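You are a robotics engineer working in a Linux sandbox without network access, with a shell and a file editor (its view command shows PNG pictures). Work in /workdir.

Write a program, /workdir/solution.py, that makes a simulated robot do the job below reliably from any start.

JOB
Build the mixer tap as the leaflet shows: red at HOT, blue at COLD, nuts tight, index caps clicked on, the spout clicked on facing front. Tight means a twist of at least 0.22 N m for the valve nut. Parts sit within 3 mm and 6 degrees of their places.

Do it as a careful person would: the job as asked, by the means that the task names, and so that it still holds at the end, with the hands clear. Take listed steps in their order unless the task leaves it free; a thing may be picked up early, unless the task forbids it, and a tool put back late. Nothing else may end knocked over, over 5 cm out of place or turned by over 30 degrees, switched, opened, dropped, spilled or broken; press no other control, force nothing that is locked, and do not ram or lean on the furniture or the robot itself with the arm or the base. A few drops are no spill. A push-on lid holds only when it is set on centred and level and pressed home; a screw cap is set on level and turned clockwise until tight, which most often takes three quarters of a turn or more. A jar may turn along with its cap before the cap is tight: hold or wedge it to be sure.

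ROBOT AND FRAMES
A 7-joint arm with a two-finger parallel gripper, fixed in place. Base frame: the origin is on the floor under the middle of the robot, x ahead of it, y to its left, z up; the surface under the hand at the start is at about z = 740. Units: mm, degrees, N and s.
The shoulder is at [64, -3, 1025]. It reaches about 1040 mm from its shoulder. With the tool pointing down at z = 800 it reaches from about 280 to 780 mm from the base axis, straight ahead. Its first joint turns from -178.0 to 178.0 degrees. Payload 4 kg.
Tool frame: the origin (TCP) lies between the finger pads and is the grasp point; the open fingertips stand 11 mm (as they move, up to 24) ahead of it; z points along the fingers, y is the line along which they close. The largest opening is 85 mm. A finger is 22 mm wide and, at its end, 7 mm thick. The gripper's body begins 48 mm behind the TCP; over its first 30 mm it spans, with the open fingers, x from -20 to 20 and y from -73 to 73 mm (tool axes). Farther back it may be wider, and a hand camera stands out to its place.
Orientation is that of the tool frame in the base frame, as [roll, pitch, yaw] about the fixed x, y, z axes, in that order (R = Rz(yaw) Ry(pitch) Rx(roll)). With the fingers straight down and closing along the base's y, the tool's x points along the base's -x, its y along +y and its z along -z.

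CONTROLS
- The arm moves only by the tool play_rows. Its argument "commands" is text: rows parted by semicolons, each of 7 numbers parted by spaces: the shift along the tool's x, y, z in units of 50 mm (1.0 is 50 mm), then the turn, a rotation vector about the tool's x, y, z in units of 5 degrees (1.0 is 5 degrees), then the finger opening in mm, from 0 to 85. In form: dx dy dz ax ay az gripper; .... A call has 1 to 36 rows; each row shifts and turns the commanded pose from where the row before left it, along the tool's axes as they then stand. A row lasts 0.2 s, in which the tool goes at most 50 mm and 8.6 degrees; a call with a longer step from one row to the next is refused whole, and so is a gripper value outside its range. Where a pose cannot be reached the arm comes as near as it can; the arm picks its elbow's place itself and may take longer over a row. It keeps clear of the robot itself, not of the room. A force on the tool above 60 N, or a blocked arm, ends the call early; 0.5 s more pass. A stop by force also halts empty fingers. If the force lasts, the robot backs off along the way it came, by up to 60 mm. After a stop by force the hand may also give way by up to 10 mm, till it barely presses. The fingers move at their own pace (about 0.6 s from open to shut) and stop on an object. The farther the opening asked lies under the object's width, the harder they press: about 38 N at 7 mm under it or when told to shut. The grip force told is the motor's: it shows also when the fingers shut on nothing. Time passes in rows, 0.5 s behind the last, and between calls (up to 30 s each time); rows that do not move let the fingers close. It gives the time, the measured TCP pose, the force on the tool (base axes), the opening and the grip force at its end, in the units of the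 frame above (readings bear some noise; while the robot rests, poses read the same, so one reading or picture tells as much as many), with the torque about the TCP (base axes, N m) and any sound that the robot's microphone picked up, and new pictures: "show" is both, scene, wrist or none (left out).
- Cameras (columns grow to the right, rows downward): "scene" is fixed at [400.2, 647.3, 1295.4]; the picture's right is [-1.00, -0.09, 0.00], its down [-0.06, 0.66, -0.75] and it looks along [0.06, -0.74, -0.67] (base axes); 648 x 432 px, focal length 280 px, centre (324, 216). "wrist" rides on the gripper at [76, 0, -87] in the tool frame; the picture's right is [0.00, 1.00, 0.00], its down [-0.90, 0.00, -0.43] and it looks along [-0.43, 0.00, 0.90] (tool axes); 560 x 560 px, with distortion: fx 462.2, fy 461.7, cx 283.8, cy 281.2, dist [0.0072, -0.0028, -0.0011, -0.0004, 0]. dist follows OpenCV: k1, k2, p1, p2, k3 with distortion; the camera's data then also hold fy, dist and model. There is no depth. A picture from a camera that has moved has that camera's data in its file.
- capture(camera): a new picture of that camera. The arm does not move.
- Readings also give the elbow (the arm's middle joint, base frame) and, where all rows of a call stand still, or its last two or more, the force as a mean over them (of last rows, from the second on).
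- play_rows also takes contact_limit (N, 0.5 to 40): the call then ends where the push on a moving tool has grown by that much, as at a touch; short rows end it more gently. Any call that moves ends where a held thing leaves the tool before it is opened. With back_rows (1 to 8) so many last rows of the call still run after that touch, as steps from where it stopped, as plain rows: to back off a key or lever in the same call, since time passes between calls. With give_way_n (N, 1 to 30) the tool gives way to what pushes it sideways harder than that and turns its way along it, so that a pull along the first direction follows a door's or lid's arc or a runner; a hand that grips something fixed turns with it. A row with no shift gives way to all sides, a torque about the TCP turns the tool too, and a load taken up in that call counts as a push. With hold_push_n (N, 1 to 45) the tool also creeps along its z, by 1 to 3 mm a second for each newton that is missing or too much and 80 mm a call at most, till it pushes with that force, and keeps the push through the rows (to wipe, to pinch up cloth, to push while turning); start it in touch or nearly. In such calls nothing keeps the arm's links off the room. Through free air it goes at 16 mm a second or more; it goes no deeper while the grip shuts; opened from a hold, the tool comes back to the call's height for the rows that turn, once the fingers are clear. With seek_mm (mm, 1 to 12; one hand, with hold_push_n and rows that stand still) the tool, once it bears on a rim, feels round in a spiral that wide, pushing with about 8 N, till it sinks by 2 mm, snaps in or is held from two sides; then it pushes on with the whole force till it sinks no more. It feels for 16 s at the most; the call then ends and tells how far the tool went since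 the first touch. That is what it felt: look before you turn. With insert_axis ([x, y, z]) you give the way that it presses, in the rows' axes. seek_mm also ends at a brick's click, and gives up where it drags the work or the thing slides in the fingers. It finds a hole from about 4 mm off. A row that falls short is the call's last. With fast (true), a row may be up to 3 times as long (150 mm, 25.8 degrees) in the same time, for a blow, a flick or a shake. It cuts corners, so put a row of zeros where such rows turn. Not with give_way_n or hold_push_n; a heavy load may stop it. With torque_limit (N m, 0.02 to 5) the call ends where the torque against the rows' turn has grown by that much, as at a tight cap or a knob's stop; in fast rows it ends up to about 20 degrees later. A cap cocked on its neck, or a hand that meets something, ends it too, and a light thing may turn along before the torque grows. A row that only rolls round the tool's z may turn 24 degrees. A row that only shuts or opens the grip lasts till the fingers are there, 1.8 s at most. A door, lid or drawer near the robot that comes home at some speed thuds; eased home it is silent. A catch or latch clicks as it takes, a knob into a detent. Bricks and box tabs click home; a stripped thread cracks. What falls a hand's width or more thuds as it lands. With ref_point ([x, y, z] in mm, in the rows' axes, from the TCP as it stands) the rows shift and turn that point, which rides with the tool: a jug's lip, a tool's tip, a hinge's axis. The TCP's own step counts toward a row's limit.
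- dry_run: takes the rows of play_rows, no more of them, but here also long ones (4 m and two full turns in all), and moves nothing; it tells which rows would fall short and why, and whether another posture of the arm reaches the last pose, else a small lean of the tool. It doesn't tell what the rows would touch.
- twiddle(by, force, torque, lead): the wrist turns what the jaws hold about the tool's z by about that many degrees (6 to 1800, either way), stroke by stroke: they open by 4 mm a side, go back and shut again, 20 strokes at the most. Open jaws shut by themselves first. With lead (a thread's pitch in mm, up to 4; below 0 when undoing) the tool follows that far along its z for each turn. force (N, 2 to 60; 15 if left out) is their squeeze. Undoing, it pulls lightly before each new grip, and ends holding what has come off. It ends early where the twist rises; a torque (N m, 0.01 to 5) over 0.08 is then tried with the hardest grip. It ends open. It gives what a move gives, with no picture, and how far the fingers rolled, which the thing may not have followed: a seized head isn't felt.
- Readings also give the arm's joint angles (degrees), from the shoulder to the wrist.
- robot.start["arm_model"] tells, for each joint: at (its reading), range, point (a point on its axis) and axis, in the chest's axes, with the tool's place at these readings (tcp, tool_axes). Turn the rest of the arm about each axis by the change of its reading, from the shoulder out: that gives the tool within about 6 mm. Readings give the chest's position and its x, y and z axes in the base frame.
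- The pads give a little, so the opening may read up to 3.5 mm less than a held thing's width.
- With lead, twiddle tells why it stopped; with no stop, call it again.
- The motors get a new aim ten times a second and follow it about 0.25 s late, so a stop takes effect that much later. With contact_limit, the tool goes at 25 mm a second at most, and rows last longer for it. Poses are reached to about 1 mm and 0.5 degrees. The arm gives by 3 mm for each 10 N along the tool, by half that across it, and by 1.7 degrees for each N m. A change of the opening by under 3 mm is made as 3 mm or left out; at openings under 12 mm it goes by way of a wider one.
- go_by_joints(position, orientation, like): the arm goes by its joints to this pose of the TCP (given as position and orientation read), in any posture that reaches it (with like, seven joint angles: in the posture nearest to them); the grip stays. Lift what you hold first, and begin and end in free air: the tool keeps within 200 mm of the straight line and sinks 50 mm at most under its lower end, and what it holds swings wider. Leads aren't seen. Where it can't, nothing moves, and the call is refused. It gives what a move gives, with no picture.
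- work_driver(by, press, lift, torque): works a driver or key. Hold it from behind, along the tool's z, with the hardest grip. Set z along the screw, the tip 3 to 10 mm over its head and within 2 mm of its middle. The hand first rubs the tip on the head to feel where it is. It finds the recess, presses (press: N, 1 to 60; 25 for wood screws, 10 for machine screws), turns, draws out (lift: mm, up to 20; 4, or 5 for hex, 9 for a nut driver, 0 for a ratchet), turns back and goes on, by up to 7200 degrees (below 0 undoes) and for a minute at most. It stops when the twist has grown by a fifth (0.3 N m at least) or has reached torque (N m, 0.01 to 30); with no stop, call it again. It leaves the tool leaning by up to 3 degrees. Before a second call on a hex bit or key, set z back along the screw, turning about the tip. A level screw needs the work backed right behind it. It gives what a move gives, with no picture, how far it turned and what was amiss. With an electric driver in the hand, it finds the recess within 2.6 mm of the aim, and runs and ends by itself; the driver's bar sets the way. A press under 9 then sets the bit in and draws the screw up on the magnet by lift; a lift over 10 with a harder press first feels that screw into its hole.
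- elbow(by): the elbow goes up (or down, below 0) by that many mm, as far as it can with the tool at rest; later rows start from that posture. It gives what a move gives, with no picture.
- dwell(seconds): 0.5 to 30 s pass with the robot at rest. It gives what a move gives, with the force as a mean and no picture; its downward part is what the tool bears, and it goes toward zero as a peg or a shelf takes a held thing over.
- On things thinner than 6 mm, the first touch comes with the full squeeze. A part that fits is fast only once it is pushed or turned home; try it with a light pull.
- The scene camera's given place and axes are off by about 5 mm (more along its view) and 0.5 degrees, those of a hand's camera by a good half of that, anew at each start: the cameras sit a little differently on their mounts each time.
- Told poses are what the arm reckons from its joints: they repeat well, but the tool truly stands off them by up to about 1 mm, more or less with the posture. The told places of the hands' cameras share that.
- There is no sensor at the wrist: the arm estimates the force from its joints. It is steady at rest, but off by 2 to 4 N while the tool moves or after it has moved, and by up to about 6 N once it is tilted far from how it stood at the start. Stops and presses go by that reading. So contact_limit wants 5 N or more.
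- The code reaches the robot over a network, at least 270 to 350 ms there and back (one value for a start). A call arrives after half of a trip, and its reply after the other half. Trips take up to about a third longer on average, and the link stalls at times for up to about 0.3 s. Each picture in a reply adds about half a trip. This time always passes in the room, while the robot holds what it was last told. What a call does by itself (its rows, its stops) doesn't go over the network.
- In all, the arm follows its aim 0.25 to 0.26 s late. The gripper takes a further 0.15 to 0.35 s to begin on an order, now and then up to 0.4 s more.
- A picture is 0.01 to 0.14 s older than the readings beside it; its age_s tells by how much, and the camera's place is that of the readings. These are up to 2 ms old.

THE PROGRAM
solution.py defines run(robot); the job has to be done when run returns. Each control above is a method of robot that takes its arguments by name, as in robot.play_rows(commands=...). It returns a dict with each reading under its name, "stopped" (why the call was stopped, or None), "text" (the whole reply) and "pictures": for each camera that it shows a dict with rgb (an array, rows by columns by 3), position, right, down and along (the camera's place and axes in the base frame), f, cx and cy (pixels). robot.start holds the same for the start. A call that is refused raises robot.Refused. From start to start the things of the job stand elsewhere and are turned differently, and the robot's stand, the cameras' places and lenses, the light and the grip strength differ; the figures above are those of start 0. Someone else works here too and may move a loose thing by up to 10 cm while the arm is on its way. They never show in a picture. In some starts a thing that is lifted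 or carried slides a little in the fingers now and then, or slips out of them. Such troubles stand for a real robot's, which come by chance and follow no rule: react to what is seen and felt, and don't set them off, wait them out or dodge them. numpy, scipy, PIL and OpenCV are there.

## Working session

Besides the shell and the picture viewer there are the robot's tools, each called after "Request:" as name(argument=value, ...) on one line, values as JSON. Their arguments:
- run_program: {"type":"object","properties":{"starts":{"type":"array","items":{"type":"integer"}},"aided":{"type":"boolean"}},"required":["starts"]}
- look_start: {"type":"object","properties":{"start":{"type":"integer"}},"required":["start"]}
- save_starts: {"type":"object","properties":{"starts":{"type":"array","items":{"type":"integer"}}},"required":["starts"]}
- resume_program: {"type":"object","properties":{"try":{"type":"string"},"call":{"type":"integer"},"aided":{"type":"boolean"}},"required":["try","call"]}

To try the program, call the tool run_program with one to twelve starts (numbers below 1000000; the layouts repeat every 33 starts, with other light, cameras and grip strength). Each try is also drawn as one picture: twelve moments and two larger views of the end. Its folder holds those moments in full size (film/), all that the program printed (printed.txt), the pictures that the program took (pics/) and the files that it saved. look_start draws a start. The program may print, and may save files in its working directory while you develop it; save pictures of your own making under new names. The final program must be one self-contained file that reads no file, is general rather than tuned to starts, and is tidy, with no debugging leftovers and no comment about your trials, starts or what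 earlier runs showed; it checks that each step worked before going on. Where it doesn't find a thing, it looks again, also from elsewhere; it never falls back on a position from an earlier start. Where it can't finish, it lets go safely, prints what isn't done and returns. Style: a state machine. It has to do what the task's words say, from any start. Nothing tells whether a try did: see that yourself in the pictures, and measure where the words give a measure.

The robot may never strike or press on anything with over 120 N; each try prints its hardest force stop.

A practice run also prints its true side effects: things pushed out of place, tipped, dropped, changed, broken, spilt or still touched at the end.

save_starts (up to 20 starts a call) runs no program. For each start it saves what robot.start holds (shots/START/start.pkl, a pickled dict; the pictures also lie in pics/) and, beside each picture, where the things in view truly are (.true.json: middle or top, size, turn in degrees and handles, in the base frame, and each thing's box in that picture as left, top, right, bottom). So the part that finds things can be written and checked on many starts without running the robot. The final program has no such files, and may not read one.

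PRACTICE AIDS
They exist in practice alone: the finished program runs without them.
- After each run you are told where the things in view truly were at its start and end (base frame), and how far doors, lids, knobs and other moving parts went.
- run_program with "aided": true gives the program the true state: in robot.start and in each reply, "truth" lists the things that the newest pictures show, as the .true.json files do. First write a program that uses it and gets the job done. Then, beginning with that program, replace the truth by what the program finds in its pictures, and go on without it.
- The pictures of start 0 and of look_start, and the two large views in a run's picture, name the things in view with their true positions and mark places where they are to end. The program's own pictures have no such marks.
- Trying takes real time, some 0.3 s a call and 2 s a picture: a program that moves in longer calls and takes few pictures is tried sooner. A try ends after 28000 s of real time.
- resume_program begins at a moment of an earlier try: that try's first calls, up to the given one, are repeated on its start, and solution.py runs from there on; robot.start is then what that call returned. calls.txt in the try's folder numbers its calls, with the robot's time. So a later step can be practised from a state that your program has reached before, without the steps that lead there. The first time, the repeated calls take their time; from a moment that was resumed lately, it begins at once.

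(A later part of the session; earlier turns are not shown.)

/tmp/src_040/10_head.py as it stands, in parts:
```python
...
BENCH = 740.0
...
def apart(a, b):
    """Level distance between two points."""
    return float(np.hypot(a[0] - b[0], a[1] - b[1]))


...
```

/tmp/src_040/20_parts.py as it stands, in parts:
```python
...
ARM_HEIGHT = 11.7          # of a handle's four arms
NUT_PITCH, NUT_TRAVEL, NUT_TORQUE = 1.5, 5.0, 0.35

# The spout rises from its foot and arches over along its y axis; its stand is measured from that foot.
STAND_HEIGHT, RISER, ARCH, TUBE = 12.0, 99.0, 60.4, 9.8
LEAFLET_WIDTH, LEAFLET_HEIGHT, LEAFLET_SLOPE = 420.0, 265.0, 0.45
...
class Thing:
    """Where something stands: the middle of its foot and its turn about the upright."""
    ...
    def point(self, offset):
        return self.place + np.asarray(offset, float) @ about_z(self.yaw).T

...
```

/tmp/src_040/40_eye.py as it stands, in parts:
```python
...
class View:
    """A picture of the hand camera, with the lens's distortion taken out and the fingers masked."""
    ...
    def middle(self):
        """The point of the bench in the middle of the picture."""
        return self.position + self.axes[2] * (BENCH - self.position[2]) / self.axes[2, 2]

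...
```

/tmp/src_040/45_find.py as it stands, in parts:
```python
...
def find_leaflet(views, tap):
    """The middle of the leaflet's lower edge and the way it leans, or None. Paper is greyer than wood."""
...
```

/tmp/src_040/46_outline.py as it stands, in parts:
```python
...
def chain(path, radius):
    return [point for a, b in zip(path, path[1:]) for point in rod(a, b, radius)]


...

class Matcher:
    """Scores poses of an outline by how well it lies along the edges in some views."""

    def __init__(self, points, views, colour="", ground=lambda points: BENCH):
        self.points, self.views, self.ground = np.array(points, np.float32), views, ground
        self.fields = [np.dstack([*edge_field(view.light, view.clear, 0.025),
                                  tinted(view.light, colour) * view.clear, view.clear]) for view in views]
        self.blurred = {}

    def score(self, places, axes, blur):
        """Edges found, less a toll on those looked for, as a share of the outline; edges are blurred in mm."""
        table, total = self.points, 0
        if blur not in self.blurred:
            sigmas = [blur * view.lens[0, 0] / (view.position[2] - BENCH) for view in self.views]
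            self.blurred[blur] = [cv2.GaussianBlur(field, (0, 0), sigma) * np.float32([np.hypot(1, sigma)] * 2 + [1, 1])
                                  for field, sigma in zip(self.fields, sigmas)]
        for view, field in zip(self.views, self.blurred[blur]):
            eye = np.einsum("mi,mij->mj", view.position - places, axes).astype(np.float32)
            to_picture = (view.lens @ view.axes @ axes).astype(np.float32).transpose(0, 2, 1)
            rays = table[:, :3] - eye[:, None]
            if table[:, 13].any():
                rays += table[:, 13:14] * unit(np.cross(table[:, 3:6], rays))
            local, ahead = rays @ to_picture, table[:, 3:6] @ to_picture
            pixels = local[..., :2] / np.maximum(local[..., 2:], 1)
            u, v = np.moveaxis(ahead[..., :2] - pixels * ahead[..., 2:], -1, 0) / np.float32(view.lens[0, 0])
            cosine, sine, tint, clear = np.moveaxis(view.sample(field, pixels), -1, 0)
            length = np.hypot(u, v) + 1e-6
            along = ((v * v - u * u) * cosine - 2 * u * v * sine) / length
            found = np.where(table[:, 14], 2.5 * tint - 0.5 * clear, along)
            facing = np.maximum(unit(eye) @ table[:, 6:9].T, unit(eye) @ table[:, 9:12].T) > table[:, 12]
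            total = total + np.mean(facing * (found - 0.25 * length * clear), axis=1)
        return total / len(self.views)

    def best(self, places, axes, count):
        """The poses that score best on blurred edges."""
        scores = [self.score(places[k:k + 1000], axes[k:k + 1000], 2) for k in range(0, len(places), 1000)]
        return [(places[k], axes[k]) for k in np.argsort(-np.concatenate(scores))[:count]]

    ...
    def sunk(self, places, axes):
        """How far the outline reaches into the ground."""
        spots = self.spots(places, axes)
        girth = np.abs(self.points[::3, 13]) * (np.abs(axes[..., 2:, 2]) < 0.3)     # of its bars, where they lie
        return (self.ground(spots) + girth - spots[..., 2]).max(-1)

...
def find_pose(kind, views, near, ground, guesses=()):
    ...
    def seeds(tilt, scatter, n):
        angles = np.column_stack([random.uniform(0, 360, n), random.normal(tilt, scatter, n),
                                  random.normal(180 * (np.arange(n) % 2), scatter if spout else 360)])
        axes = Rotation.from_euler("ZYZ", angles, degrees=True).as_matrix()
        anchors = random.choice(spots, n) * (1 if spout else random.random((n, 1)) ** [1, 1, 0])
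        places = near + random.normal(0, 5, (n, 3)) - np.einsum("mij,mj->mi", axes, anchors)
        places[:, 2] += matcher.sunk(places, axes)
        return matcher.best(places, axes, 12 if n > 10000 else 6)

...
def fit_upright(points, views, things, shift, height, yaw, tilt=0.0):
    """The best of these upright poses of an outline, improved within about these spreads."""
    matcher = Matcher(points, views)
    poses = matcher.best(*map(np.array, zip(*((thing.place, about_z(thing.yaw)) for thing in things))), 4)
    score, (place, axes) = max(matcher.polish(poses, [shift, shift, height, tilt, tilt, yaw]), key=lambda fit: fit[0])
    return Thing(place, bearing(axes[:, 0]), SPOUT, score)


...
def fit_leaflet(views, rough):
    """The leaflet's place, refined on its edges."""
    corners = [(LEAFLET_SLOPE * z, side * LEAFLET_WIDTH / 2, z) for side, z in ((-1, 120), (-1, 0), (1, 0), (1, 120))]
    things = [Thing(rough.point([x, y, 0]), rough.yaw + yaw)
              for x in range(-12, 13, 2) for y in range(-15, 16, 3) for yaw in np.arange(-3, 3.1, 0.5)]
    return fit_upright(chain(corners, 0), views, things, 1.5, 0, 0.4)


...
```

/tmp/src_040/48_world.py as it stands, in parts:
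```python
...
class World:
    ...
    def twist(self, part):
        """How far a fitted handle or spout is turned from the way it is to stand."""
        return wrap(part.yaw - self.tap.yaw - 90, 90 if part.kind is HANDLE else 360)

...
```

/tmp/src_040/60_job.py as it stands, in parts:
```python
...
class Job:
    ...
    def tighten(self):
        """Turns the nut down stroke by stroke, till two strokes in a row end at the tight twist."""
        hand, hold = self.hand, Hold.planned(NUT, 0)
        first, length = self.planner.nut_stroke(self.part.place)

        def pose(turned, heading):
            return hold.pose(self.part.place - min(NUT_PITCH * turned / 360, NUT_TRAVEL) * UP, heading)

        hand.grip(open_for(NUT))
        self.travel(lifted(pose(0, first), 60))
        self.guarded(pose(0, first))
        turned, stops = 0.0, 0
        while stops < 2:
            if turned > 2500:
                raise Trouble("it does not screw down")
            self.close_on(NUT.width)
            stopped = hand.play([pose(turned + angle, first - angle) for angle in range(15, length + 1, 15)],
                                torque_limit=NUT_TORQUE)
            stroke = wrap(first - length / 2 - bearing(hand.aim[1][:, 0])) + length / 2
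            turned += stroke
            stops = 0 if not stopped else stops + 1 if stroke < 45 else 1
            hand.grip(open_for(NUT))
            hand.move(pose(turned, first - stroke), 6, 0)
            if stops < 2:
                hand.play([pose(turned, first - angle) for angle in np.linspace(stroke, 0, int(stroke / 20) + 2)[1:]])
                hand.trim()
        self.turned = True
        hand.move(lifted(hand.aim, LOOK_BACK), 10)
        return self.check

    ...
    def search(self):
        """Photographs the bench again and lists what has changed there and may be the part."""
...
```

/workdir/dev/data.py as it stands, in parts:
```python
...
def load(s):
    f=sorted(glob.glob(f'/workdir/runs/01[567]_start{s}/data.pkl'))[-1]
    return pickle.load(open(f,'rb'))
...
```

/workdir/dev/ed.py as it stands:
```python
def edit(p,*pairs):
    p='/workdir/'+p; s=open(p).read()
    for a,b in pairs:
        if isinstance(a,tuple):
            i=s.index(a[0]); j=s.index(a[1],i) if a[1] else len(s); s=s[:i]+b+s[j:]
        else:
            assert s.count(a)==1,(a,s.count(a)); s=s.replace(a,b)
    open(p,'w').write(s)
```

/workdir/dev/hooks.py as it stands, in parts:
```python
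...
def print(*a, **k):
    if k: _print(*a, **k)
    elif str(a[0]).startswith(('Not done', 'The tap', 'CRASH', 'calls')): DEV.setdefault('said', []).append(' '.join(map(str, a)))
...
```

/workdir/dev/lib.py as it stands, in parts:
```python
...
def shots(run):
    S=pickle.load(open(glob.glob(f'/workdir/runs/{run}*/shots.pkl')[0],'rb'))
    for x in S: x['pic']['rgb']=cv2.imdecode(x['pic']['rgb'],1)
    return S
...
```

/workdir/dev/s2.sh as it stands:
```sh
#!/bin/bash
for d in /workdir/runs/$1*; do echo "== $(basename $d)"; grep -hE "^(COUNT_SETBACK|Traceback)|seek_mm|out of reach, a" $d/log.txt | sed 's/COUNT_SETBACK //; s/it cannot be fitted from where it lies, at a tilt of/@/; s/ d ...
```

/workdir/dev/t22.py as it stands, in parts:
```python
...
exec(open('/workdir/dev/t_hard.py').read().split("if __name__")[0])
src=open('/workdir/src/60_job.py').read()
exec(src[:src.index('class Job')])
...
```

Request:
run_program(starts=[243,244,245,246,247,248,249,250,251,252,253,254])

```text
start 243: the program ran to its end; ended at 1475 s after 513 calls; force stops 0; side effects: none; picture: runs/041_start243/film.png
truly, at the start (base frame, mm): red valve middle [569.0, 397.0, 771.0], turned 126.0 degrees; valve shroud middle [601.0, 301.0, 753.0], turned 101.0 degrees; cross handle middle [388.0, 363.0, 750.0], turned 32.0 degrees; blue valve middle [424.0, 20.0, 771.0], turned -72.0 degrees; valve shroud middle [320.0, -64.0, 753.0], turned 148.0 degrees; cross handle middle [738.0, -215.0, 750.0], turned 41.0 degrees; bearing ring middle [415.0, 75.0, 744.0], turned 27.0 degrees; spout collar middle [475.0, -328.0, 747.0], turned -122.0 degrees; valve nut middle [549.0, 221.0, 748.0], turned -115.0 degrees; red index cap middle [380.0, 184.0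, 747.0], turned -120.0 degrees; valve nut middle [424.0, -121.0, 748.0], turned 43.0 degrees; blue index cap middle [424.0, -195.0, 747.0], turned -88.0 degrees; swan neck spout middle [675.0, -46.0, 838.0], turned 180.0 degrees
truly, at the end (base frame, mm): valve shroud middle [551.0, 110.0, 813.0], turned 99.0 degrees; cross handle middle [550.0, -71.0, 836.0], turned -90.0 degrees; valve shroud middle [549.0, -70.0, 813.0], turned 129.0 degrees; cross handle middle [551.0, 109.0, 836.0], turned 90.0 degrees; spout collar middle [550.0, 19.0, 815.0], turned -134.0 degrees; red index cap middle [551.0, 110.0, 855.0], turned -138.0 degrees; blue index cap middle [550.0, -70.0, 855.0], turned -68.0 degrees; swan neck spout middle [491.0, 20.0, 908.0], turned -90.0 degrees
calls 513 sim 1474.7 real 1009 0 calls 513 sim 1474.7 real 1009

start 244: the program ran to its end; ended at 1662 s after 556 calls; force stops 0; side effects: none; picture: runs/041_start244/film.png
truly, at the start (base frame, mm): red valve middle [697.0, -103.0, 771.0], turned -102.0 degrees; valve shroud middle [497.0, -24.0, 753.0], turned 23.0 degrees; cross handle middle [761.0, 54.0, 750.0], turned 4.0 degrees; blue valve middle [435.0, -377.0, 771.0], turned 129.0 degrees; valve shroud middle [452.0, -236.0, 753.0], turned -63.0 degrees; cross handle middle [688.0, -535.0, 750.0], turned -164.0 degrees; bearing ring middle [769.0, 150.0, 744.0], turned 6.0 degrees; spout collar middle [786.0, -572.0, 747.0], turned -68.0 degrees; valve nut middle [622.0, -14.0, 748.0], turned -126.0 degrees; red index cap middle [662.0, 71.0, 747.0], turned -65.0 degrees; valve nut middle [519.0, -463.0, 748.0], turned 20.0 degrees; blue index cap middle [619.0, -436.0, 747.0], turned 37.0 degrees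; swan neck spout middle [725.0, -296.0, 838.0], turned 180.0 degrees
truly, at the end (base frame, mm): valve shroud middle [600.0, -319.0, 813.0], turned -5.0 degrees; cross handle middle [600.0, -140.0, 836.0], turned 0.0 degrees; valve shroud middle [600.0, -140.0, 813.0], turned -60.0 degrees; cross handle middle [600.0, -319.0, 836.0], turned -180.0 degrees; spout collar middle [600.0, -230.0, 815.0], turned -27.0 degrees; red index cap middle [600.0, -140.0, 855.0], turned -84.0 degrees; blue index cap middle [600.0, -320.0, 855.0], turned 44.0 degrees; swan neck spout middle [541.0, -230.0, 908.0], turned -90.0 degrees
calls 556 sim 1661.5 real 1161 0 calls 556 sim 1661.5 real 1161

start 245: the program ran to its end; ended at 1571 s after 553 calls; force stops 0; side effects: none; picture: runs/041_start245/film.png
truly, at the start (base frame, mm): red valve middle [730.0, -13.0, 771.0], turned 60.0 degrees; valve shroud middle [461.0, 236.0, 753.0], turned 126.0 degrees; cross handle middle [513.0, 100.0, 750.0], turned -70.0 degrees; blue valve middle [495.0, -109.0, 771.0], turned -52.0 degrees; valve shroud middle [547.0, -490.0, 753.0], turned 149.0 degrees; cross handle middle [475.0, -276.0, 750.0], turned -38.0 degrees; bearing ring middle [620.0, 248.0, 744.0], turned 46.0 degrees; spout collar middle [660.0, -355.0, 747.0], turned 20.0 degrees; valve nut middle [713.0, 168.0, 748.0], turned 113.0 degrees; red index cap middle [431.0, 72.0, 747.0], turned -59.0 degrees; valve nut middle [594.0, -280.0, 748.0], turned -120.0 degrees; blue index cap middle [583.0, -368.0, 747.0], turned -99.0 degrees; swan neck spout middle [725.0, -146.0, 838.0], turned 180.0 degrees
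truly, at the end (base frame, mm): valve shroud middle [600.0, -171.0, 813.0], turned 69.0 degrees; cross handle middle [600.0, 10.0, 836.0], turned 0.0 degrees; valve shroud middle [600.0, 10.0, 813.0], turned -138.0 degrees; cross handle middle [600.0, -171.0, 836.0], turned -90.0 degrees; spout collar middle [600.0, -81.0, 815.0], turned -5.0 degrees; red index cap middle [600.0, 10.0, 855.0], turned -68.0 degrees; blue index cap middle [599.0, -170.0, 855.0], turned -82.0 degrees; swan neck spout middle [541.0, -80.0, 908.0], turned -90.0 degrees
calls 553 sim 1571.2 real 1105 0 calls 553 sim 1571.2 real 1105

start 246: the program ran to its end; ended at 1489 s after 514 calls; force stops 0; side effects: none; picture: runs/041_start246/film.png
truly, at the start (base frame, mm): red valve middle [678.0, 310.0, 771.0], turned -96.0 degrees; valve shroud middle [790.0, 146.0, 753.0], turned 146.0 degrees; cross handle middle [603.0, 296.0, 750.0], turned 109.0 degrees; blue valve middle [505.0, -46.0, 771.0], turned -42.0 degrees; valve shroud middle [486.0, -156.0, 753.0], turned 28.0 degrees; cross handle middle [592.0, -370.0, 750.0], turned 63.0 degrees; bearing ring middle [767.0, 39.0, 744.0], turned -157.0 degrees; spout collar middle [912.0, -224.0, 747.0], turned 155.0 degrees; valve nut middle [649.0, 166.0, 748.0], turned -77.0 degrees; red index cap middle [583.0, 177.0, 747.0], turned -111.0 degrees; valve nut middle [689.0, -256.0, 748.0], turned -148.0 degrees; swan neck spout middle [775.0, -96.0, 838.0], turned 180.0 degrees
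truly, at the end (base frame, mm): valve shroud middle [650.0, -120.0, 813.0], turned 104.0 degrees; cross handle middle [650.0, 59.0, 836.0], turned 90.0 degrees; valve shroud middle [650.0, 60.0, 813.0], turned 78.0 degrees; cross handle middle [650.0, -121.0, 836.0], turned 89.0 degrees; spout collar middle [650.0, -31.0, 815.0], turned 90.0 degrees; red index cap middle [651.0, 60.0, 855.0], turned -124.0 degrees; blue index cap middle [650.0, -121.0, 855.0], turned -58.0 degrees; swan neck spout middle [591.0, -30.0, 908.0], turned -90.0 degrees
calls 514 sim 1488.4 real 1049 0 calls 514 sim 1488.4 real 1049

start 247: the program ran to its end; ended at 1468 s after 513 calls; force stops 0; side effects: none; picture: runs/041_start247/film.png
truly, at the start (base frame, mm): red valve middle [517.0, 289.0, 771.0], turned -18.0 degrees; valve shroud middle [728.0, 250.0, 753.0], turned -132.0 degrees; cross handle middle [714.0, 339.0, 750.0], turned -79.0 degrees; blue valve middle [864.0, -112.0, 771.0], turned 75.0 degrees; valve shroud middle [417.0, -86.0, 753.0], turned 61.0 degrees; cross handle middle [472.0, 128.0, 750.0], turned -40.0 degrees; bearing ring middle [749.0, 153.0, 744.0], turned -82.0 degrees; spout collar middle [717.0, -308.0, 747.0], turned 27.0 degrees; valve nut middle [600.0, 303.0, 748.0], turned 52.0 degrees; red index cap middle [474.0, 231.0, 747.0], turned -171.0 degrees; valve nut middle [493.0, -171.0, 748.0], turned -79.0 degrees; blue index cap middle [580.0, -158.0, 747.0], turned -85.0 degrees; swan neck spout middle [725.0, 4.0, 838.0], turned 180.0 degrees
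truly, at the end (base frame, mm): valve shroud middle [601.0, -20.0, 813.0], turned 146.0 degrees; cross handle middle [601.0, -20.0, 836.0], turned 180.0 degrees; valve shroud middle [600.0, 160.0, 813.0], turned 104.0 degrees; cross handle middle [601.0, 160.0, 836.0], turned 0.0 degrees; spout collar middle [601.0, 70.0, 815.0], turned 105.0 degrees; red index cap middle [601.0, 160.0, 855.0], turned 177.0 degrees; blue index cap middle [601.0, -20.0, 855.0], turned -70.0 degrees; swan neck spout middle [541.0, 70.0, 908.0], turned -90.0 degrees
calls 513 sim 1467.5 real 1071 0 calls 513 sim 1467.5 real 1071

start 248: the program ran to its end; ended at 1312 s after 450 calls; force stops 0; side effects: none; picture: runs/041_start248/film.png
truly, at the start (base frame, mm): red valve middle [481.0, -88.0, 771.0], turned -162.0 degrees; valve shroud middle [441.0, -25.0, 753.0], turned 11.0 degrees; cross handle middle [556.0, 319.0, 750.0], turned 142.0 degrees; blue valve middle [650.0, -365.0, 771.0], turned 145.0 degrees; valve shroud middle [827.0, -99.0, 753.0], turned 120.0 degrees; cross handle middle [418.0, -352.0, 750.0], turned 84.0 degrees; bearing ring middle [712.0, 44.0, 744.0], turned -176.0 degrees; spout collar middle [439.0, -212.0, 747.0], turned 57.0 degrees; valve nut middle [662.0, 169.0, 748.0], turned -112.0 degrees; red index cap middle [568.0, 167.0, 747.0], turned 8.0 degrees; valve nut middle [678.0, -244.0, 748.0], turned -50.0 degrees; blue index cap middle [506.0, -240.0, 747.0], turned -58.0 degrees; swan neck spout middle [725.0, -96.0, 838.0], turned 180.0 degrees
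truly, at the end (base frame, mm): valve shroud middle [600.0, 61.0, 813.0], turned 47.0 degrees; cross handle middle [600.0, -120.0, 836.0], turned 90.0 degrees; valve shroud middle [600.0, -119.0, 813.0], turned 126.0 degrees; cross handle middle [601.0, 61.0, 836.0], turned 180.0 degrees; spout collar middle [601.0, -30.0, 815.0], turned 31.0 degrees; red index cap middle [600.0, 60.0, 855.0], turned -49.0 degrees; blue index cap middle [600.0, -120.0, 855.0], turned -42.0 degrees; swan neck spout middle [541.0, -30.0, 908.0], turned -90.0 degrees
calls 450 sim 1312.0 real 877 0 calls 450 sim 1312.0 real 877

start 249: the program ran to its end; ended at 1713 s after 579 calls; force stops 0; side effects: none; picture: runs/041_start249/film.png
truly, at the start (base frame, mm): red valve middle [568.0, 157.0, 771.0], turned 127.0 degrees; valve shroud middle [716.0, 87.0, 753.0], turned 94.0 degrees; cross handle middle [663.0, 278.0, 750.0], turned -48.0 degrees; blue valve middle [457.0, 37.0, 771.0], turned 175.0 degrees; valve shroud middle [808.0, -307.0, 753.0], turned 166.0 degrees; cross handle middle [660.0, -345.0, 750.0], turned 166.0 degrees; bearing ring middle [759.0, 349.0, 744.0], turned 172.0 degrees; spout collar middle [439.0, -298.0, 747.0], turned 145.0 degrees; valve nut middle [725.0, 171.0, 748.0], turned -108.0 degrees; red index cap middle [454.0, 174.0, 747.0], turned -101.0 degrees; valve nut middle [632.0, -256.0, 748.0], turned -110.0 degrees; blue index cap middle [523.0, -300.0, 747.0], turned -54.0 degrees; swan neck spout middle [725.0, -96.0, 838.0], turned -180.0 degrees
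truly, at the end (base frame, mm): valve shroud middle [600.0, 60.0, 813.0], turned 11.0 degrees; cross handle middle [600.0, -120.0, 836.0], turned -90.0 degrees; valve shroud middle [600.0, -120.0, 813.0], turned -159.0 degrees; cross handle middle [600.0, 60.0, 836.0], turned -90.0 degrees; spout collar middle [600.0, -31.0, 815.0], turned 128.0 degrees; red index cap middle [600.0, 60.0, 855.0], turned -118.0 degrees; blue index cap middle [599.0, -120.0, 855.0], turned -34.0 degrees; swan neck spout middle [541.0, -30.0, 908.0], turned -90.0 degrees
calls 578 sim 1713.2 real 1154 0 calls 578 sim 1713.2 real 1154

start 250: the program ran to its end; ended at 1556 s after 534 calls; force stops 0; side effects: none; picture: runs/041_start250/film.png
truly, at the start (base frame, mm): red valve middle [653.0, 303.0, 771.0], turned -117.0 degrees; valve shroud middle [652.0, 137.0, 753.0], turned -176.0 degrees; cross handle middle [424.0, 339.0, 750.0], turned 12.0 degrees; blue valve middle [669.0, -249.0, 771.0], turned -35.0 degrees; valve shroud middle [843.0, -95.0, 753.0], turned -79.0 degrees; cross handle middle [380.0, -213.0, 750.0], turned 144.0 degrees; bearing ring middle [444.0, 61.0, 744.0], turned 114.0 degrees; spout collar middle [828.0, 8.0, 747.0], turned 148.0 degrees; valve nut middle [670.0, 205.0, 748.0], turned -105.0 degrees; red index cap middle [512.0, 330.0, 747.0], turned -18.0 degrees; valve nut middle [652.0, -129.0, 748.0], turned -68.0 degrees; blue index cap middle [517.0, -173.0, 747.0], turned 102.0 degrees; swan neck spout middle [675.0, 4.0, 838.0], turned -180.0 degrees
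truly, at the end (base frame, mm): valve shroud middle [549.0, -20.0, 813.0], turned 13.0 degrees; cross handle middle [550.0, 160.0, 836.0], turned 1.0 degrees; valve shroud middle [550.0, 159.0, 813.0], turned -33.0 degrees; cross handle middle [550.0, -21.0, 836.0], turned 90.0 degrees; spout collar middle [550.0, 70.0, 815.0], turned -172.0 degrees; red index cap middle [551.0, 160.0, 855.0], turned -36.0 degrees; blue index cap middle [550.0, -20.0, 855.0], turned 119.0 degrees; swan neck spout middle [491.0, 70.0, 908.0], turned -90.0 degrees
calls 534 sim 1556.0 real 1034 0 calls 534 sim 1556.0 real 1034

start 251: the program did not end by itself; ended at 121 s after 64 calls; force stops 0; side effects: none; picture: runs/041_start251/film.png
truly, at the start (base frame, mm): red valve middle [467.0, 111.0, 771.0], turned -139.0 degrees; valve shroud middle [702.0, 397.0, 753.0], turned 34.0 degrees; cross handle middle [434.0, 506.0, 750.0], turned 119.0 degrees; blue valve middle [804.0, -28.0, 771.0], turned -127.0 degrees; valve shroud middle [426.0, -97.0, 753.0], turned 58.0 degrees; cross handle middle [650.0, -163.0, 750.0], turned 60.0 degrees; bearing ring middle [463.0, 309.0, 744.0], turned -146.0 degrees; spout collar middle [489.0, -4.0, 747.0], turned 128.0 degrees; valve nut middle [620.0, 441.0, 748.0], turned -156.0 degrees; red index cap middle [603.0, 378.0, 747.0], turned -58.0 degrees; valve nut middle [646.0, -73.0, 748.0], turned -114.0 degrees; blue index cap middle [667.0, -9.0, 747.0], turned -85.0 degrees; swan neck spout middle [725.0, 104.0, 838.0], turned 180.0 degrees
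truly, at the end (base frame, mm): red valve middle [467.0, 111.0, 771.0], turned -139.0 degrees; valve shroud middle [702.0, 397.0, 753.0], turned 34.0 degrees; cross handle middle [434.0, 506.0, 750.0], turned 119.0 degrees; valve shroud middle [426.0, -97.0, 753.0], turned 58.0 degrees; cross handle middle [650.0, -163.0, 750.0], turned 60.0 degrees; bearing ring middle [463.0, 309.0, 744.0], turned -146.0 degrees; spout collar middle [489.0, -4.0, 747.0], turned 128.0 degrees; valve nut middle [620.0, 441.0, 748.0], turned -156.0 degrees; red index cap middle [603.0, 378.0, 747.0], turned -58.0 degrees; valve nut middle [646.0, -73.0, 748.0], turned -114.0 degrees; blue index cap middle [667.0, -9.0, 747.0], turned -85.0 degrees; swan neck spout middle [725.0, 104.0, 838.0], turned 180.0 degrees; leaflet middle [882.0, 417.0, 873.0], turned -97.0 degrees

start 252: the program ran to its end; ended at 1280 s after 459 calls; force stops 0; side effects: none; picture: runs/041_start252/film.png
truly, at the start (base frame, mm): red valve middle [728.0, 300.0, 771.0], turned 165.0 degrees; valve shroud middle [705.0, 226.0, 753.0], turned 118.0 degrees; cross handle middle [449.0, 105.0, 750.0], turned -62.0 degrees; blue valve middle [424.0, -133.0, 771.0], turned 35.0 degrees; valve shroud middle [813.0, 5.0, 753.0], turned 154.0 degrees; cross handle middle [548.0, -304.0, 750.0], turned 3.0 degrees; bearing ring middle [632.0, 309.0, 744.0], turned -170.0 degrees; spout collar middle [698.0, -295.0, 747.0], turned 44.0 degrees; valve nut middle [490.0, 240.0, 748.0], turned -98.0 degrees; red index cap middle [515.0, 345.0, 747.0], turned -96.0 degrees; valve nut middle [605.0, -129.0, 748.0], turned -106.0 degrees; blue index cap middle [546.0, -206.0, 747.0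], turned -97.0 degrees; swan neck spout middle [725.0, 4.0, 838.0], turned 180.0 degrees
truly, at the end (base frame, mm): valve shroud middle [601.0, 160.0, 813.0], turned 108.0 degrees; cross handle middle [601.0, -20.0, 836.0], turned -90.0 degrees; valve shroud middle [600.0, -21.0, 813.0], turned 177.0 degrees; cross handle middle [601.0, 160.0, 836.0], turned 90.0 degrees; spout collar middle [601.0, 70.0, 815.0], turned 122.0 degrees; red index cap middle [601.0, 160.0, 855.0], turned -116.0 degrees; blue index cap middle [600.0, -20.0, 855.0], turned -76.0 degrees; swan neck spout middle [541.0, 70.0, 908.0], turned -90.0 degrees
calls 459 sim 1279.7 real 896 0 calls 459 sim 1279.7 real 896

start 253: the program ran to its end; ended at 1662 s after 572 calls; force stops 0; side effects: none; picture: runs/041_start253/film.png
truly, at the start (base frame, mm): red valve middle [434.0, 25.0, 771.0], turned -114.0 degrees; valve shroud middle [700.0, 226.0, 753.0], turned 115.0 degrees; cross handle middle [719.0, 89.0, 750.0], turned -161.0 degrees; blue valve middle [555.0, -335.0, 771.0], turned -133.0 degrees; valve shroud middle [705.0, -257.0, 753.0], turned 129.0 degrees; cross handle middle [474.0, -123.0, 750.0], turned -148.0 degrees; bearing ring middle [688.0, 321.0, 744.0], turned 175.0 degrees; spout collar middle [817.0, -142.0, 747.0], turned -118.0 degrees; valve nut middle [579.0, 225.0, 748.0], turned -98.0 degrees; red index cap middle [522.0, 248.0, 747.0], turned -97.0 degrees; valve nut middle [601.0, -173.0, 748.0], turned -94.0 degrees; blue index cap middle [448.0, -247.0, 747.0], turned -106.0 degrees; swan neck spout middle [725.0, -46.0, 838.0], turned -180.0 degrees
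truly, at the end (base frame, mm): valve shroud middle [600.0, -70.0, 813.0], turned 63.0 degrees; cross handle middle [600.0, -69.0, 836.0], turned 90.0 degrees; valve shroud middle [601.0, 111.0, 813.0], turned -174.0 degrees; cross handle middle [600.0, 110.0, 836.0], turned -90.0 degrees; spout collar middle [600.0, 21.0, 815.0], turned -65.0 degrees; red index cap middle [600.0, 110.0, 855.0], turned -113.0 degrees; blue index cap middle [600.0, -70.0, 855.0], turned -81.0 degrees; swan neck spout middle [541.0, 20.0, 908.0], turned -90.0 degrees
calls 572 sim 1661.5 real 1220 0 calls 572 sim 1661.5 real 1220

start 254: the program ran to its end; ended at 1897 s after 655 calls; force stops 0; side effects: none; picture: runs/041_start254/film.png
truly, at the start (base frame, mm): red valve middle [479.0, 12.0, 771.0], turned -65.0 degrees; valve shroud middle [470.0, 285.0, 753.0], turned -17.0 degrees; cross handle middle [697.0, 224.0, 750.0], turned -20.0 degrees; blue valve middle [712.0, -234.0, 771.0], turned 74.0 degrees; valve shroud middle [831.0, -30.0, 753.0], turned -86.0 degrees; cross handle middle [842.0, -159.0, 750.0], turned -68.0 degrees; bearing ring middle [489.0, 152.0, 744.0], turned 155.0 degrees; spout collar middle [618.0, -242.0, 747.0], turned 56.0 degrees; valve nut middle [644.0, 305.0, 748.0], turned -64.0 degrees; red index cap middle [579.0, 363.0, 747.0], turned -117.0 degrees; valve nut middle [489.0, -130.0, 748.0], turned -38.0 degrees; blue index cap middle [439.0, -62.0, 747.0], turned -127.0 degrees; swan neck spout middle [725.0, 4.0, 838.0], turned 180.0 degrees
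truly, at the end (base frame, mm): valve shroud middle [600.0, 161.0, 813.0], turned -17.0 degrees; cross handle middle [600.0, 160.0, 836.0], turned 0.0 degrees; valve shroud middle [600.0, -21.0, 813.0], turned -66.0 degrees; cross handle middle [600.0, -20.0, 836.0], turned -90.0 degrees; spout collar middle [599.0, 70.0, 815.0], turned 129.0 degrees; red index cap middle [599.0, 160.0, 856.0], turned -136.0 degrees; blue index cap middle [600.0, -20.0, 855.0], turned -120.0 degrees; swan neck spout middle [541.0, 70.0, 908.0], turned -90.0 degrees
calls 655 sim 1897.1 real 1373 0 calls 655 sim 1897.1 real 1373
```

```bash
cd /workdir; ls -la runs/041_start251; cat runs/041_start251/printed.txt | tail -20; tail -12 runs/041_start251/log.txt | cut -c1-260; tail -3 runs/041_start251/calls.txt | cut -c1-200; free -m; df -h /workdir /tmp | cat; dev/s2.sh 041 | paste - - | cut -c1-200
```

```text
total 1648
drwxr-xr-x   4 agent agent    4096 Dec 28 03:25 .
drwxr-xr-x 196 agent agent    4096 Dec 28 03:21 ..
-rw-r--r--   1 agent agent    1309 Jan  1  1970 calls.txt
drwxr-xr-x   2 agent agent    4096 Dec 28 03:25 film
-rw-r--r--   1 agent agent 1545095 Jan  1  1970 film.png
-rw-r--r--   1 agent agent    5782 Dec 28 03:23 log.txt
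drwxr-xr-x   2 agent agent    4096 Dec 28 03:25 pics
-rw-r--r--   1 agent agent       0 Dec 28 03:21 printed.txt
-rw-r--r--   1 agent agent  107417 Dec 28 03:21 solution.py
   #53 go_b t94  aim [539.7, 171.8, 930.0] at [539.8, 171.5, 930.0] [179.8, -39.9, 0.4] F [-0.2, -0.3, 0.3] T [0.07, -0.15, 0.06] g 85.2 q3 -0 
   #54 capture 23
   #55 go_b t100  aim [599.7, 172.0, 950.0] at [599.9, 172.9, 950.1] [179.8, 0.0, 0.2] F [0.9, -0.7, 0.2] T [0.06, -0.01, -0.16] g 85.2 q3 -1 
   #56 capture 24
   #57 go_b t106  aim [599.7, 172.0, 950.0] at [599.4, 172.2, 950.2] [179.8, 0.1, 95.0] F [-0.1, 0.1, 0.2] T [-0.02, -0.07, 0.01] g 85.2 q3 -2 
   #58 capture 25
   #59 go_b t108  aim [599.3, 262.0, 900.0] at [599.1, 262.3, 900.3] [-179.9, 0.2, 90.3] F [1.4, -1.4, -0.3] T [0.21, 0.01, -0.01] g 85.2 q3 -1 
   #60 capture 26
   #61 go_b t118  aim [599.7, 172.0, 950.0] at [599.7, 172.6, 950.0] [-180.0, -0.2, -94.5] F [0.4, -1.4, 0.5] T [0.28, 0.09, -0.11] g 85.2 q3 0 
   #62 capture 27
   #63 go_b t121  aim [600.1, 82.0, 900.0] at [600.6, 81.6, 900.2] [179.9, 0.1, -89.9] F [-0.3, 1.0, 0.6] T [-0.08, -0.1, -0.1] g 85.2 q3 -0 
   #64 capture 28
62 118.8 s capture
63 120.7 s go_by_joints
64 121.0 s capture
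               total        used        free      shared  buff/cache   available
Mem:            3984         414        3230          13         591        3570
Swap:              0           0           0
Filesystem      Size  Used Avail Use% Mounted on
/dev/vda        252G   14G   68G  17% /
/dev/vda        252G   14G   68G  17% /
== 041_start243	 nut cold the fingers closed to 0 mm, not on it |
== 041_start244	 nut hot the fingers closed to 0 mm, not on it | handle cold @ 0 |
== 041_start245	 nut hot SLIP |
== 041_start246	 ring the fingers closed to 0 mm, not on it |
== 041_start247	 ring the fingers closed to 0 mm, not on it |
== 041_start248	
== 041_start249	 shroud hot SLIP | shroud hot @ 180 | shroud hot @ 89 |
== 041_start250	 shroud hot the fingers closed to 0 mm, not on it |
== 041_start251	
== 041_start252	
== 041_start253	 blue valve cold SLIP | shroud hot the hand was stopped on its way |
== 041_start254	 nut cold SLIP | nut cold @ 180 | nut cold SLIP | nut cold @ 180 | nut cold SLIP |
```

```bash
cd /workdir; export OMP_NUM_THREADS=1 OPENBLAS_NUM_THREADS=1; cat > /tmp/e.py <<'E'
exec(open('/workdir/dev/ed.py').read())
edit('src/46_outline.py',
('''        self.blurred = {}

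''','''        self.blur, self.blurred = None, []

'''),
(('''        if blur not in self.blurred:''','''            eye = np.einsum'''),
'''        if blur != self.blur:
            self.blur, self.blurred = blur, []
            for view, field in zip(self.views, self.fields):
                sigma = blur * view.lens[0, 0] / (view.position[2] - BENCH)
                self.blurred.append(cv2.GaussianBlur(field, (0, 0), sigma) * np.float32([np.hypot(1, sigma)] * 2 + [1, 1]))
        for view, field in zip(self.views, self.blurred):
'''),
('''        scores = [self.score(places[k:k + 1000], axes[k:k + 1000], 2) for k in range(0, len(places), 1000)]
''','''        scores = [self.score(*batch, 2) for batch in batches(places, axes)]
'''),
('''        places[:, 2] += matcher.sunk(places, axes)
''','''        places[:, 2] += np.concatenate([matcher.sunk(*batch) for batch in batches(places, axes)])
'''),
('''class Matcher:''','''def batches(places, axes, size=400):
    return [(places[k:k + size], axes[k:k + size]) for k in range(0, len(places), size)]


class Matcher:'''),
('''    return fit_upright(chain(corners, 0), views, things, 1.5, 0, 0.4)
''','''    nearest = sorted(views, key=lambda view: apart(view.middle(), rough.place))[:9]
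    return fit_upright(chain(corners, 0), nearest, things, 1.5, 0, 0.4)
'''))
edit('src/46_outline.py',
('''                self.blurred.append(cv2.GaussianBlur(field, (0, 0), sigma) * np.float32([np.hypot(1, sigma)] * 2 + [1, 1]))
''','''                gain = np.float32([np.hypot(1, sigma)] * 2 + [1, 1])
                self.blurred.append(cv2.GaussianBlur(field, (0, 0), sigma) * gain)
'''))
E
python /tmp/e.py; python dev/t36.py | cut -c1-150; cat > dev/t37.py <<'E'
exec(open('/workdir/dev/lib.py').read())
import os
for d in sorted(glob.glob('/workdir/runs/04[01]*'))[int(sys.argv[1])::2]:
    if not os.path.exists(d+'/shots.pkl'): continue
    S=pickle.load(open(d+'/shots.pkl','rb'))
    def V(x,m):
        p=dict(x['pic']); p['rgb']=cv2.imdecode(p['rgb'],1); return View(p,x['pose'],x['gap'],m)
    tap=Thing(*S[-1]['tap']); views=[V(x,S[-1]['mount']) for x in S if x['state']=='survey'][:-1]
    rough=find_leaflet(views,tap); a=fit_leaflet(views,rough)
    corners = [(LEAFLET_SLOPE * z, side * LEAFLET_WIDTH / 2, z) for side, z in ((-1, 120), (-1, 0), (1, 0), (1, 120))]
    things = [Thing(rough.point([x, y, 0]), rough.yaw + yaw) for x in range(-12, 13, 2) for y in range(-15, 16, 3) for yaw in np.arange(-3, 3.1, 0.5)]
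    b=fit_upright(chain(corners, 0), views, things, 1.5, 0, 0.4)
    print(d[-3:],len(views),(a.place-b.place)[:2].round(1),round(a.yaw-b.yaw,2),end=' | ')
E
python dev/t37.py 0 > /tmp/a0 & python dev/t37.py 1 > /tmp/a1; wait; cat /tmp/a0 /tmp/a1
```

```text
start          now 0 peak 0  rss 105 maxrss 104  t 0.0
sockets        now 0 peak 49  rss 112 maxrss 163  t 0.2
views          now 70 peak 80  rss 195 maxrss 194  t 0.2
leaflet        now 70 peak 118  rss 196 maxrss 232  t 1.0
stand          now 70 peak 94  rss 204 maxrss 232  t 0.7
calibrate      now 93 peak 103  rss 230 maxrss 232  t 0.7
fit_leaflet    now 93 peak 191  rss 230 maxrss 324  t 0.8
stock          now 93 peak 209  rss 230 maxrss 336  t 15.1
[('blue index cap', [523.0, -299.0], 1.57), ('red valve', [568.0, 157.0], 1.53), ('valve nut', [631.0, -256.0], 1.42), ('cross handle', [659.0, -345.0
views2         now 163 peak 173  rss 298 maxrss 336  t 0.2
grid           now 167 peak 186  rss 320 maxrss 337  t 0.5
changes        now 167 peak 188  rss 327 maxrss 337  t 0.7
pose shroud    now 167 peak 210  rss 320 maxrss 349  t 3.8
pose spout     now 167 peak 231  rss 320 maxrss 371  t 10.5
231 18 [-0.  -0.2] -0.03 | 233 18 [0. 0.] 0.0 | 235 18 [ 0. -0.] 0.0 | 237 18 [0.2 0. ] -0.0 | 239 18 [-0.  -0.1] 0.0 | 241 18 [0. 0.] 0.02 | 243 18 [-0.1 -0.2] 0.07 | 245 18 [-0. -0.] 0.01 | 247 18 [-0.  -0.1] 0.03 | 249 18 [0.1 0.4] 0.01 | 253 18 [0. 0.] 0.0 | 232 18 [-0.  -0.1] -0.0 | 234 18 [-0.  0.] -0.02 | 236 18 [-0.  0.] 0.02 | 238 18 [ 0.  -0.1] 0.0 | 240 18 [-0.  -0.1] 0.02 | 242 18 [0. 0.] 0.0 | 244 18 [0. 0.] 0.01 | 246 18 [ 0.  -0.1] -0.01 | 248 18 [ 0. -0.] 0.0 | 250 18 [0. 0.] 0.0 | 252 18 [0. 0.] 0.0 | 254 18 [0. 0.] 0.01 | 
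```

```bash
cd /workdir; awk '/^TIGHTEN/{c++} c==1' runs/041_start243/log.txt | head -32 | cut -c1-290 | sed 's/aim \[[^]]*\] //; s/q3 [-0-9]* //' | tail -22
```

```text
   #125 play t300 {'torque_limit': 0.35} at [549.8, 110.5, 832.0] [-179.9, 0.4, -77.7] F [-2.1, 3.1, -1.3] T [-0.23, -0.08, -0.03] g 40.8 
   #126 play t302  at [550.1, 109.8, 831.7] [-180.0, 0.1, -77.6] F [0.4, 1.3, -0.5] T [-0.19, -0.05, -0.05] g 54.5 
   #127 play t303  at [550.0, 109.9, 831.6] [-180.0, 0.1, -77.5] F [0.3, 1.4, -0.5] T [-0.19, -0.07, -0.05] g 54.5 
   #128 play t307  at [550.1, 109.4, 831.4] [179.9, 0.0, 102.7] F [-1.5, 0.7, -0.6] T [-0.21, -0.35, 0.02] g 54.5 
   #129 play t309  at [550.1, 109.6, 831.5] [-180.0, 0.0, 102.5] F [-0.7, 0.6, -0.2] T [-0.22, -0.24, -0.01] g 40.8 
   #130 play t313 {'torque_limit': 0.35} at [549.9, 110.6, 830.6] [-179.9, 0.3, -77.6] F [-2.2, 3.8, 0.5] T [-0.2, -0.36, 0.2] g 40.8 
   #131 play t315  at [550.4, 109.8, 830.3] [179.9, -0.1, -77.4] F [-1.0, 0.6, -2.6] T [-0.2, -0.32, 0.12] g 54.5 
   #132 play t316  at [550.4, 109.8, 830.3] [179.9, -0.1, -77.4] F [-1.0, 0.5, -2.6] T [-0.2, -0.33, 0.13] g 54.5 
   #133 play t320  at [549.5, 110.6, 829.0] [179.9, 0.0, 102.4] F [1.1, 1.3, -1.7] T [-0.2, 0.23, 0.15] g 54.5 
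   #134 play t323  at [550.8, 108.1, 831.5] [179.9, 0.0, 102.9] F [-1.9, 1.5, -1.6] T [-0.29, -0.25, -0.12] g 54.5 
   #135 play t325  at [550.6, 108.4, 832.4] [180.0, 0.0, 102.9] F [-1.1, 2.2, 1.1] T [-0.57, 0.17, -0.11] g 40.8 
   #136 play t329 {'torque_limit': 0.35} at [549.7, 111.7, 831.3] [-179.9, 0.2, -77.3] F [-5.9, 5.9, 0.2] T [-0.08, -0.55, 0.0] g 40.8 
   #137 play t332  at [549.7, 111.7, 831.3] [-179.9, 0.3, -77.2] F [0.4, 1.6, -1.3] T [-0.27, -0.06, -0.01] g 54.5 
   #138 play t333  at [549.6, 111.7, 831.3] [-180.0, 0.3, -77.2] F [0.3, 1.6, -1.3] T [-0.27, -0.07, -0.01] g 54.5 
   #139 play t337  at [550.4, 108.1, 830.9] [180.0, -0.2, 102.8] F [-1.4, 1.0, -1.8] T [-0.31, -0.23, 0.09] g 54.5 
   #140 play t339  at [550.4, 108.3, 831.0] [180.0, -0.2, 102.7] F [-2.0, 0.2, -0.9] T [-0.04, -0.56, 0.15] g 40.8 
   #141 play t343 {'torque_limit': 0.35} at [549.4, 111.6, 830.0] [-179.8, 0.4, -77.5] F [-2.9, 7.2, 0.1] T [-0.18, -0.03, 0.04] g 40.8 
   #142 play t346  at [549.5, 111.6, 830.0] [-179.8, 0.3, -77.9] F [-0.9, 3.0, -0.2] T [-0.57, -0.14, 0.07] g 54.5 
   #143 play t347  at [549.5, 111.5, 830.0] [-179.8, 0.3, -77.9] F [-0.9, 3.0, -0.2] T [-0.57, -0.13, 0.07] g 54.5 
   #144 play t351  at [551.1, 108.2, 829.6] [179.9, 0.0, 102.7] F [-0.6, 1.4, -0.6] T [-0.32, -0.13, -0.06] g 54.5 
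   #145 play t352  at [549.5, 109.4, 829.4] [180.0, 0.0, 102.6] F [-0.8, 3.4, -1.2] T [-0.56, -0.22, 0.04] g 54.5 
   #146 play t355  at [550.1, 109.4, 829.5] [-180.0, -0.2, 102.5] F [0.7, 0.5, -0.8] T [-0.35, -0.6, -0.07] g 40.8 
```

```bash
cd /workdir; cat > dev/t38.py <<'E'
import glob,re,numpy as np
rows=[]
for f in sorted(glob.glob('/workdir/runs/04[0-9]*/log.txt')):
    for blk in re.split(r'\n(?=[A-Z_]+ )',open(f).read()):
        if not blk.startswith('TIGHTEN'): continue
        st=[l for l in blk.split('\n') if 'torque_limit' in l]
        out=[]
        for l in st:
            T=eval(re.search(r' T (\[.*?\])',l).group(1)); yaw=eval(re.search(r'at \[.*?\] (\[.*?\])',l).group(1))[2]
            out.append((('stopped' in l),T[2],yaw))
        rows.append((f.split('/')[-2][-3:],len(st),[(o[1]) for o in out if o[0]]))
        last=st[-1]
print(last[-260:])
print(' '.join('%s:%d%s'%(a,b,str(c).replace(' ','')) for a,b,c in rows))
E
python dev/t38.py
```

```text
3 play t1215 {'torque_limit': 0.35} aim [599.5, -20.1, 828.2] at [600.3, -18.9, 828.0] [-180.0, -0.1, 75.6] F [0.3, 2.7, 1.5] T [-0.32, -0.03, 0.01] g 40.8 q3 -46 stopped in row 3: the torque grew by the amount asked; the commanded pose is now the measured one
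231:8[-0.32,-0.29] 231:8[0.08,-0.16] 232:8[-0.14,-0.03,-0.35] 232:8[-0.44,-0.54] 233:8[-0.46,-0.04] 233:8[-0.08,-0.04] 234:8[-0.64,-0.17] 234:8[-0.19,-0.55] 235:8[-0.47,0.02] 235:8[-0.41,-0.41] 236:8[0.04,-0.07] 236:11[-0.05,0.1,0.05] 237:8[-0.64,-0.02] 237:8[-0.43,0.03] 238:8[-0.42,0.2] 238:8[-0.21,-0.23] 239:8[-0.64,-0.08] 239:8[-0.57,0.11] 240:8[-0.11,-0.14] 240:8[0.03,-0.05] 241:8[-0.11,0.03] 241:8[0.12,0.13] 242:8[-0.41,-0.05] 242:8[-0.4,0.19] 243:7[0.21,0.14] 243:8[0.23,-0.01] 244:8[-0.18,0.08] 244:8[0.04,-0.3] 245:8[0.06,-0.1,0.03] 245:13[0.21,0.05,-0.07,0.08] 246:8[-0.21,0.11] 246:9[0.08,0.11,0.17,-0.05,0.04] 247:8[-0.02,0.17] 247:8[-0.04,-0.45] 248:8[0.04,-0.25] 248:8[-0.27,-0.24] 249:8[-0.12,-0.15] 249:8[-0.33,-0.07] 250:8[-0.41,-0.02] 250:10[-0.1,0.04,0.18] 252:8[-0.56,-0.06] 252:9[-0.13,0.02,-0.04] 253:8[-0.68,-0.04] 253:8[-0.06,-0.11,0.2] 254:8[-0.02,0.08] 254:8[0.01,0.01]
```

```bash
cd /workdir; cat > dev/t38.py <<'E'
import glob,re,sys,numpy as np
for f in sorted(glob.glob('/workdir/runs/%s*/log.txt'%sys.argv[1])):
    s=''
    for blk in re.split(r'\n(?=[A-Z_]+ )',open(f).read()):
        if not blk.startswith('TIGHTEN'): continue
        L=blk.split('\n'); out=[]; tot=0
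        yaw=lambda l: eval(re.search(r'at \[.*?\] (\[.*?\])',l).group(1))[2]
        for a,l in zip(L,L[1:]):
            if 'torque_limit' not in l: continue
            d=(yaw(a)-yaw(l)+20)%360-20; tot+=d
            out.append('%d*'%d if 'stopped' in l else '.' if d>175 else '(%d)'%d)
        s+='  %-28s=%4d'%(' '.join(out).replace('. ','.'),tot)
    print(f.split('/')[-2][-3:],s)
E
python dev/t38.py '04[01]'; python dev/t38.py 036
```

```text
231   ......13* 18*               =1113  ......38* 9*                =1128
232   152* .....60* 1*            =1115  ......32* 6*                =1121
233   ......36* 12*               =1129  ......49* 27*               =1157
234   ......22* 1*                =1104  ......22* 5*                =1108
235   ......30* 4*                =1116  ......25* 1*                =1107
236   ......31* 1*                =1114  ......28* ..0* 1*           =1469
237   ......29* 1*                =1111  ......24* 0*                =1107
238   ......29* 2*                =1113  ......18* 26*               =1125
239   ......12* 25*               =1118  ......19* 25*               =1126
240   ......27* 25*               =1133  ......65* 9*                =1156
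241   ......13* 19*               =1113  ......12* 15*               =1110
242   ......9* 14*                =1104  ......10* 16*               =1109
243   .....179* 35*               =1116  ......14* 14*               =1108
244   ......23* 28*               =1134  ......18* 4*                =1103
245   ..31* ...179* 0*            =1111  ......25* 148* ...1* 2*     =1797
246   ......19* 14*               =1114  69* ..42* 79* ..178* 34*    =1125
247   ......14* 20*               =1115  ......18* 7*                =1106
248   ......17* 18*               =1117  ......18* 16*               =1117
249   ......18* 10*               =1109  ......39* 13*               =1132
250   ......8* 12*                =1102  ......27* .0* 0*            =1288
251 
252   ......11* 20*               =1111  ......17* 52* 23*           =1174
253   ......35* 10*               =1127  ..137* ...49* 21*           =1109
254   ......18* 9*                =1109  ......19* 12*               =1112
160   ......13* 16*               =1110  ......37* 13*               =1132
161   ......21* 1*                =1104  ......23* 3*                =1107
162   ......16* 18*               =1117  ......16* 1*                =1099
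163   ......13* 48* 18*           =1162  ......24* 0*                =1107
164   ......15* 4*                =1101  ......14* 21*               =1116
165   ......14* 3*                =1099  ......38* 10*               =1130
166   ......22* 22*               =1126  ......28* 3*                =1113
167   ......36* 12*               =1130  ......37* 12*               =1131
168   ......20* 1*                =1103  ......17* 21*               =1120
169   ..178* ...20* ..0* 32*      =1492  ......34* 10*               =1127
170   ......18* 25*               =1125  ......15* ..4* 1*           =1461
171   ......15* 2*                =1098  ......14* 3*                =1098
```

```bash
cd /workdir; cat > /tmp/e.py <<'E'
exec(open('/workdir/dev/ed.py').read())
edit('src/20_parts.py',
('''NUT_PITCH, NUT_TRAVEL, NUT_TORQUE = 1.5, 5.0, 0.35
''','''NUT_PITCH, NUT_TRAVEL, NUT_TORQUE = 1.5, 5.0, 0.35
NUT_THREAD = 1095.0        # degrees that a nut turns from its thread's start to its end
'''))
edit('src/60_job.py',
('''        """Turns the nut down stroke by stroke, till two strokes in a row end at the tight twist."""
''','''        """Turns the nut down stroke by stroke, till strokes keep ending at the tight twist.

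        The torque reading is noisy, so it takes two such stops at the thread's end and three in a row before it.
        """
'''),
('''        turned, stops = 0.0, 0
        while stops < 2:
''','''        turned, stops, tight = 0.0, 0, False
        while not tight:
'''),
('''            stops = 0 if not stopped else stops + 1 if stroke < 45 else 1
''','''            at_end = turned > NUT_THREAD
            stops = bool(stopped) + (stops if at_end or stopped and stroke < 45 else 0)
            tight = stops >= (2 if at_end else 3)
'''),
('''            if stops < 2:
''','''            if not tight:
'''))
E
python /tmp/e.py; grep -n -A34 "def tighten" src/60_job.py; dev/build.sh
```

```text
389:    def tighten(self):
390-        """Turns the nut down stroke by stroke, till strokes keep ending at the tight twist.
391-
392-        The torque reading is noisy, so it takes two such stops at the thread's end and three in a row before it.
393-        """
394-        hand, hold = self.hand, Hold.planned(NUT, 0)
395-        first, length = self.planner.nut_stroke(self.part.place)
396-
397-        def pose(turned, heading):
398-            return hold.pose(self.part.place - min(NUT_PITCH * turned / 360, NUT_TRAVEL) * UP, heading)
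399-
400-        hand.grip(open_for(NUT))
401-        self.travel(lifted(pose(0, first), 60))
402-        self.guarded(pose(0, first))
403-        turned, stops, tight = 0.0, 0, False
404-        while not tight:
405-            if turned > 2500:
406-                raise Trouble("it does not screw down")
407-            self.close_on(NUT.width)
408-            stopped = hand.play([pose(turned + angle, first - angle) for angle in range(15, length + 1, 15)],
409-                                torque_limit=NUT_TORQUE)
410-            stroke = wrap(first - length / 2 - bearing(hand.aim[1][:, 0])) + length / 2
411-            turned += stroke
412-            at_end = turned > NUT_THREAD
413-            stops = bool(stopped) + (stops if at_end or stopped and stroke < 45 else 0)
414-            tight = stops >= (2 if at_end else 3)
415-            hand.grip(open_for(NUT))
416-            hand.move(pose(turned, first - stroke), 6, 0)
417-            if not tight:
418-                hand.play([pose(turned, first - angle) for angle in np.linspace(stroke, 0, int(stroke / 20) + 2)[1:]])
419-                hand.trim()
420-        self.turned = True
421-        hand.move(lifted(hand.aim, LOOK_BACK), 10)
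422-        return self.check
423-
2143 solution.py
```

```bash
cd /workdir; python - <<'E'
import pickle
S=pickle.load(open('/workdir/runs/039_start197/shots.pkl','rb'))
seen=set()
for x in S:
    for t in x['truth'] or []:
        if 'nut' in t['name'] and t['centre'][2]>800:
            k=(tuple(t['centre']),t['yaw'])
            if k not in seen and len(seen)<6: seen.add(k); print(x['state'],t)
E
```

```text
fit {'name': 'valve nut', 'centre': [160.0, -550.0, 881.0], 'size': [41.0, 41.0, 16.0], 'yaw': -170.0, 'tilt': 0, 'foot_top_z': [873.0, 889.0]}
approach {'name': 'valve nut', 'centre': [160.0, -550.0, 811.0], 'size': [41.0, 41.0, 16.0], 'yaw': 164.0, 'tilt': 0, 'foot_top_z': [803.0, 819.0]}
fit {'name': 'valve nut', 'centre': [-21.0, -550.0, 881.0], 'size': [41.0, 41.0, 16.0], 'yaw': -81.0, 'tilt': 0, 'foot_top_z': [873.0, 889.0]}
approach {'name': 'valve nut', 'centre': [-20.0, -550.0, 811.0], 'size': [41.0, 41.0, 16.0], 'yaw': -105.0, 'tilt': 0, 'foot_top_z': [803.0, 819.0]}
```

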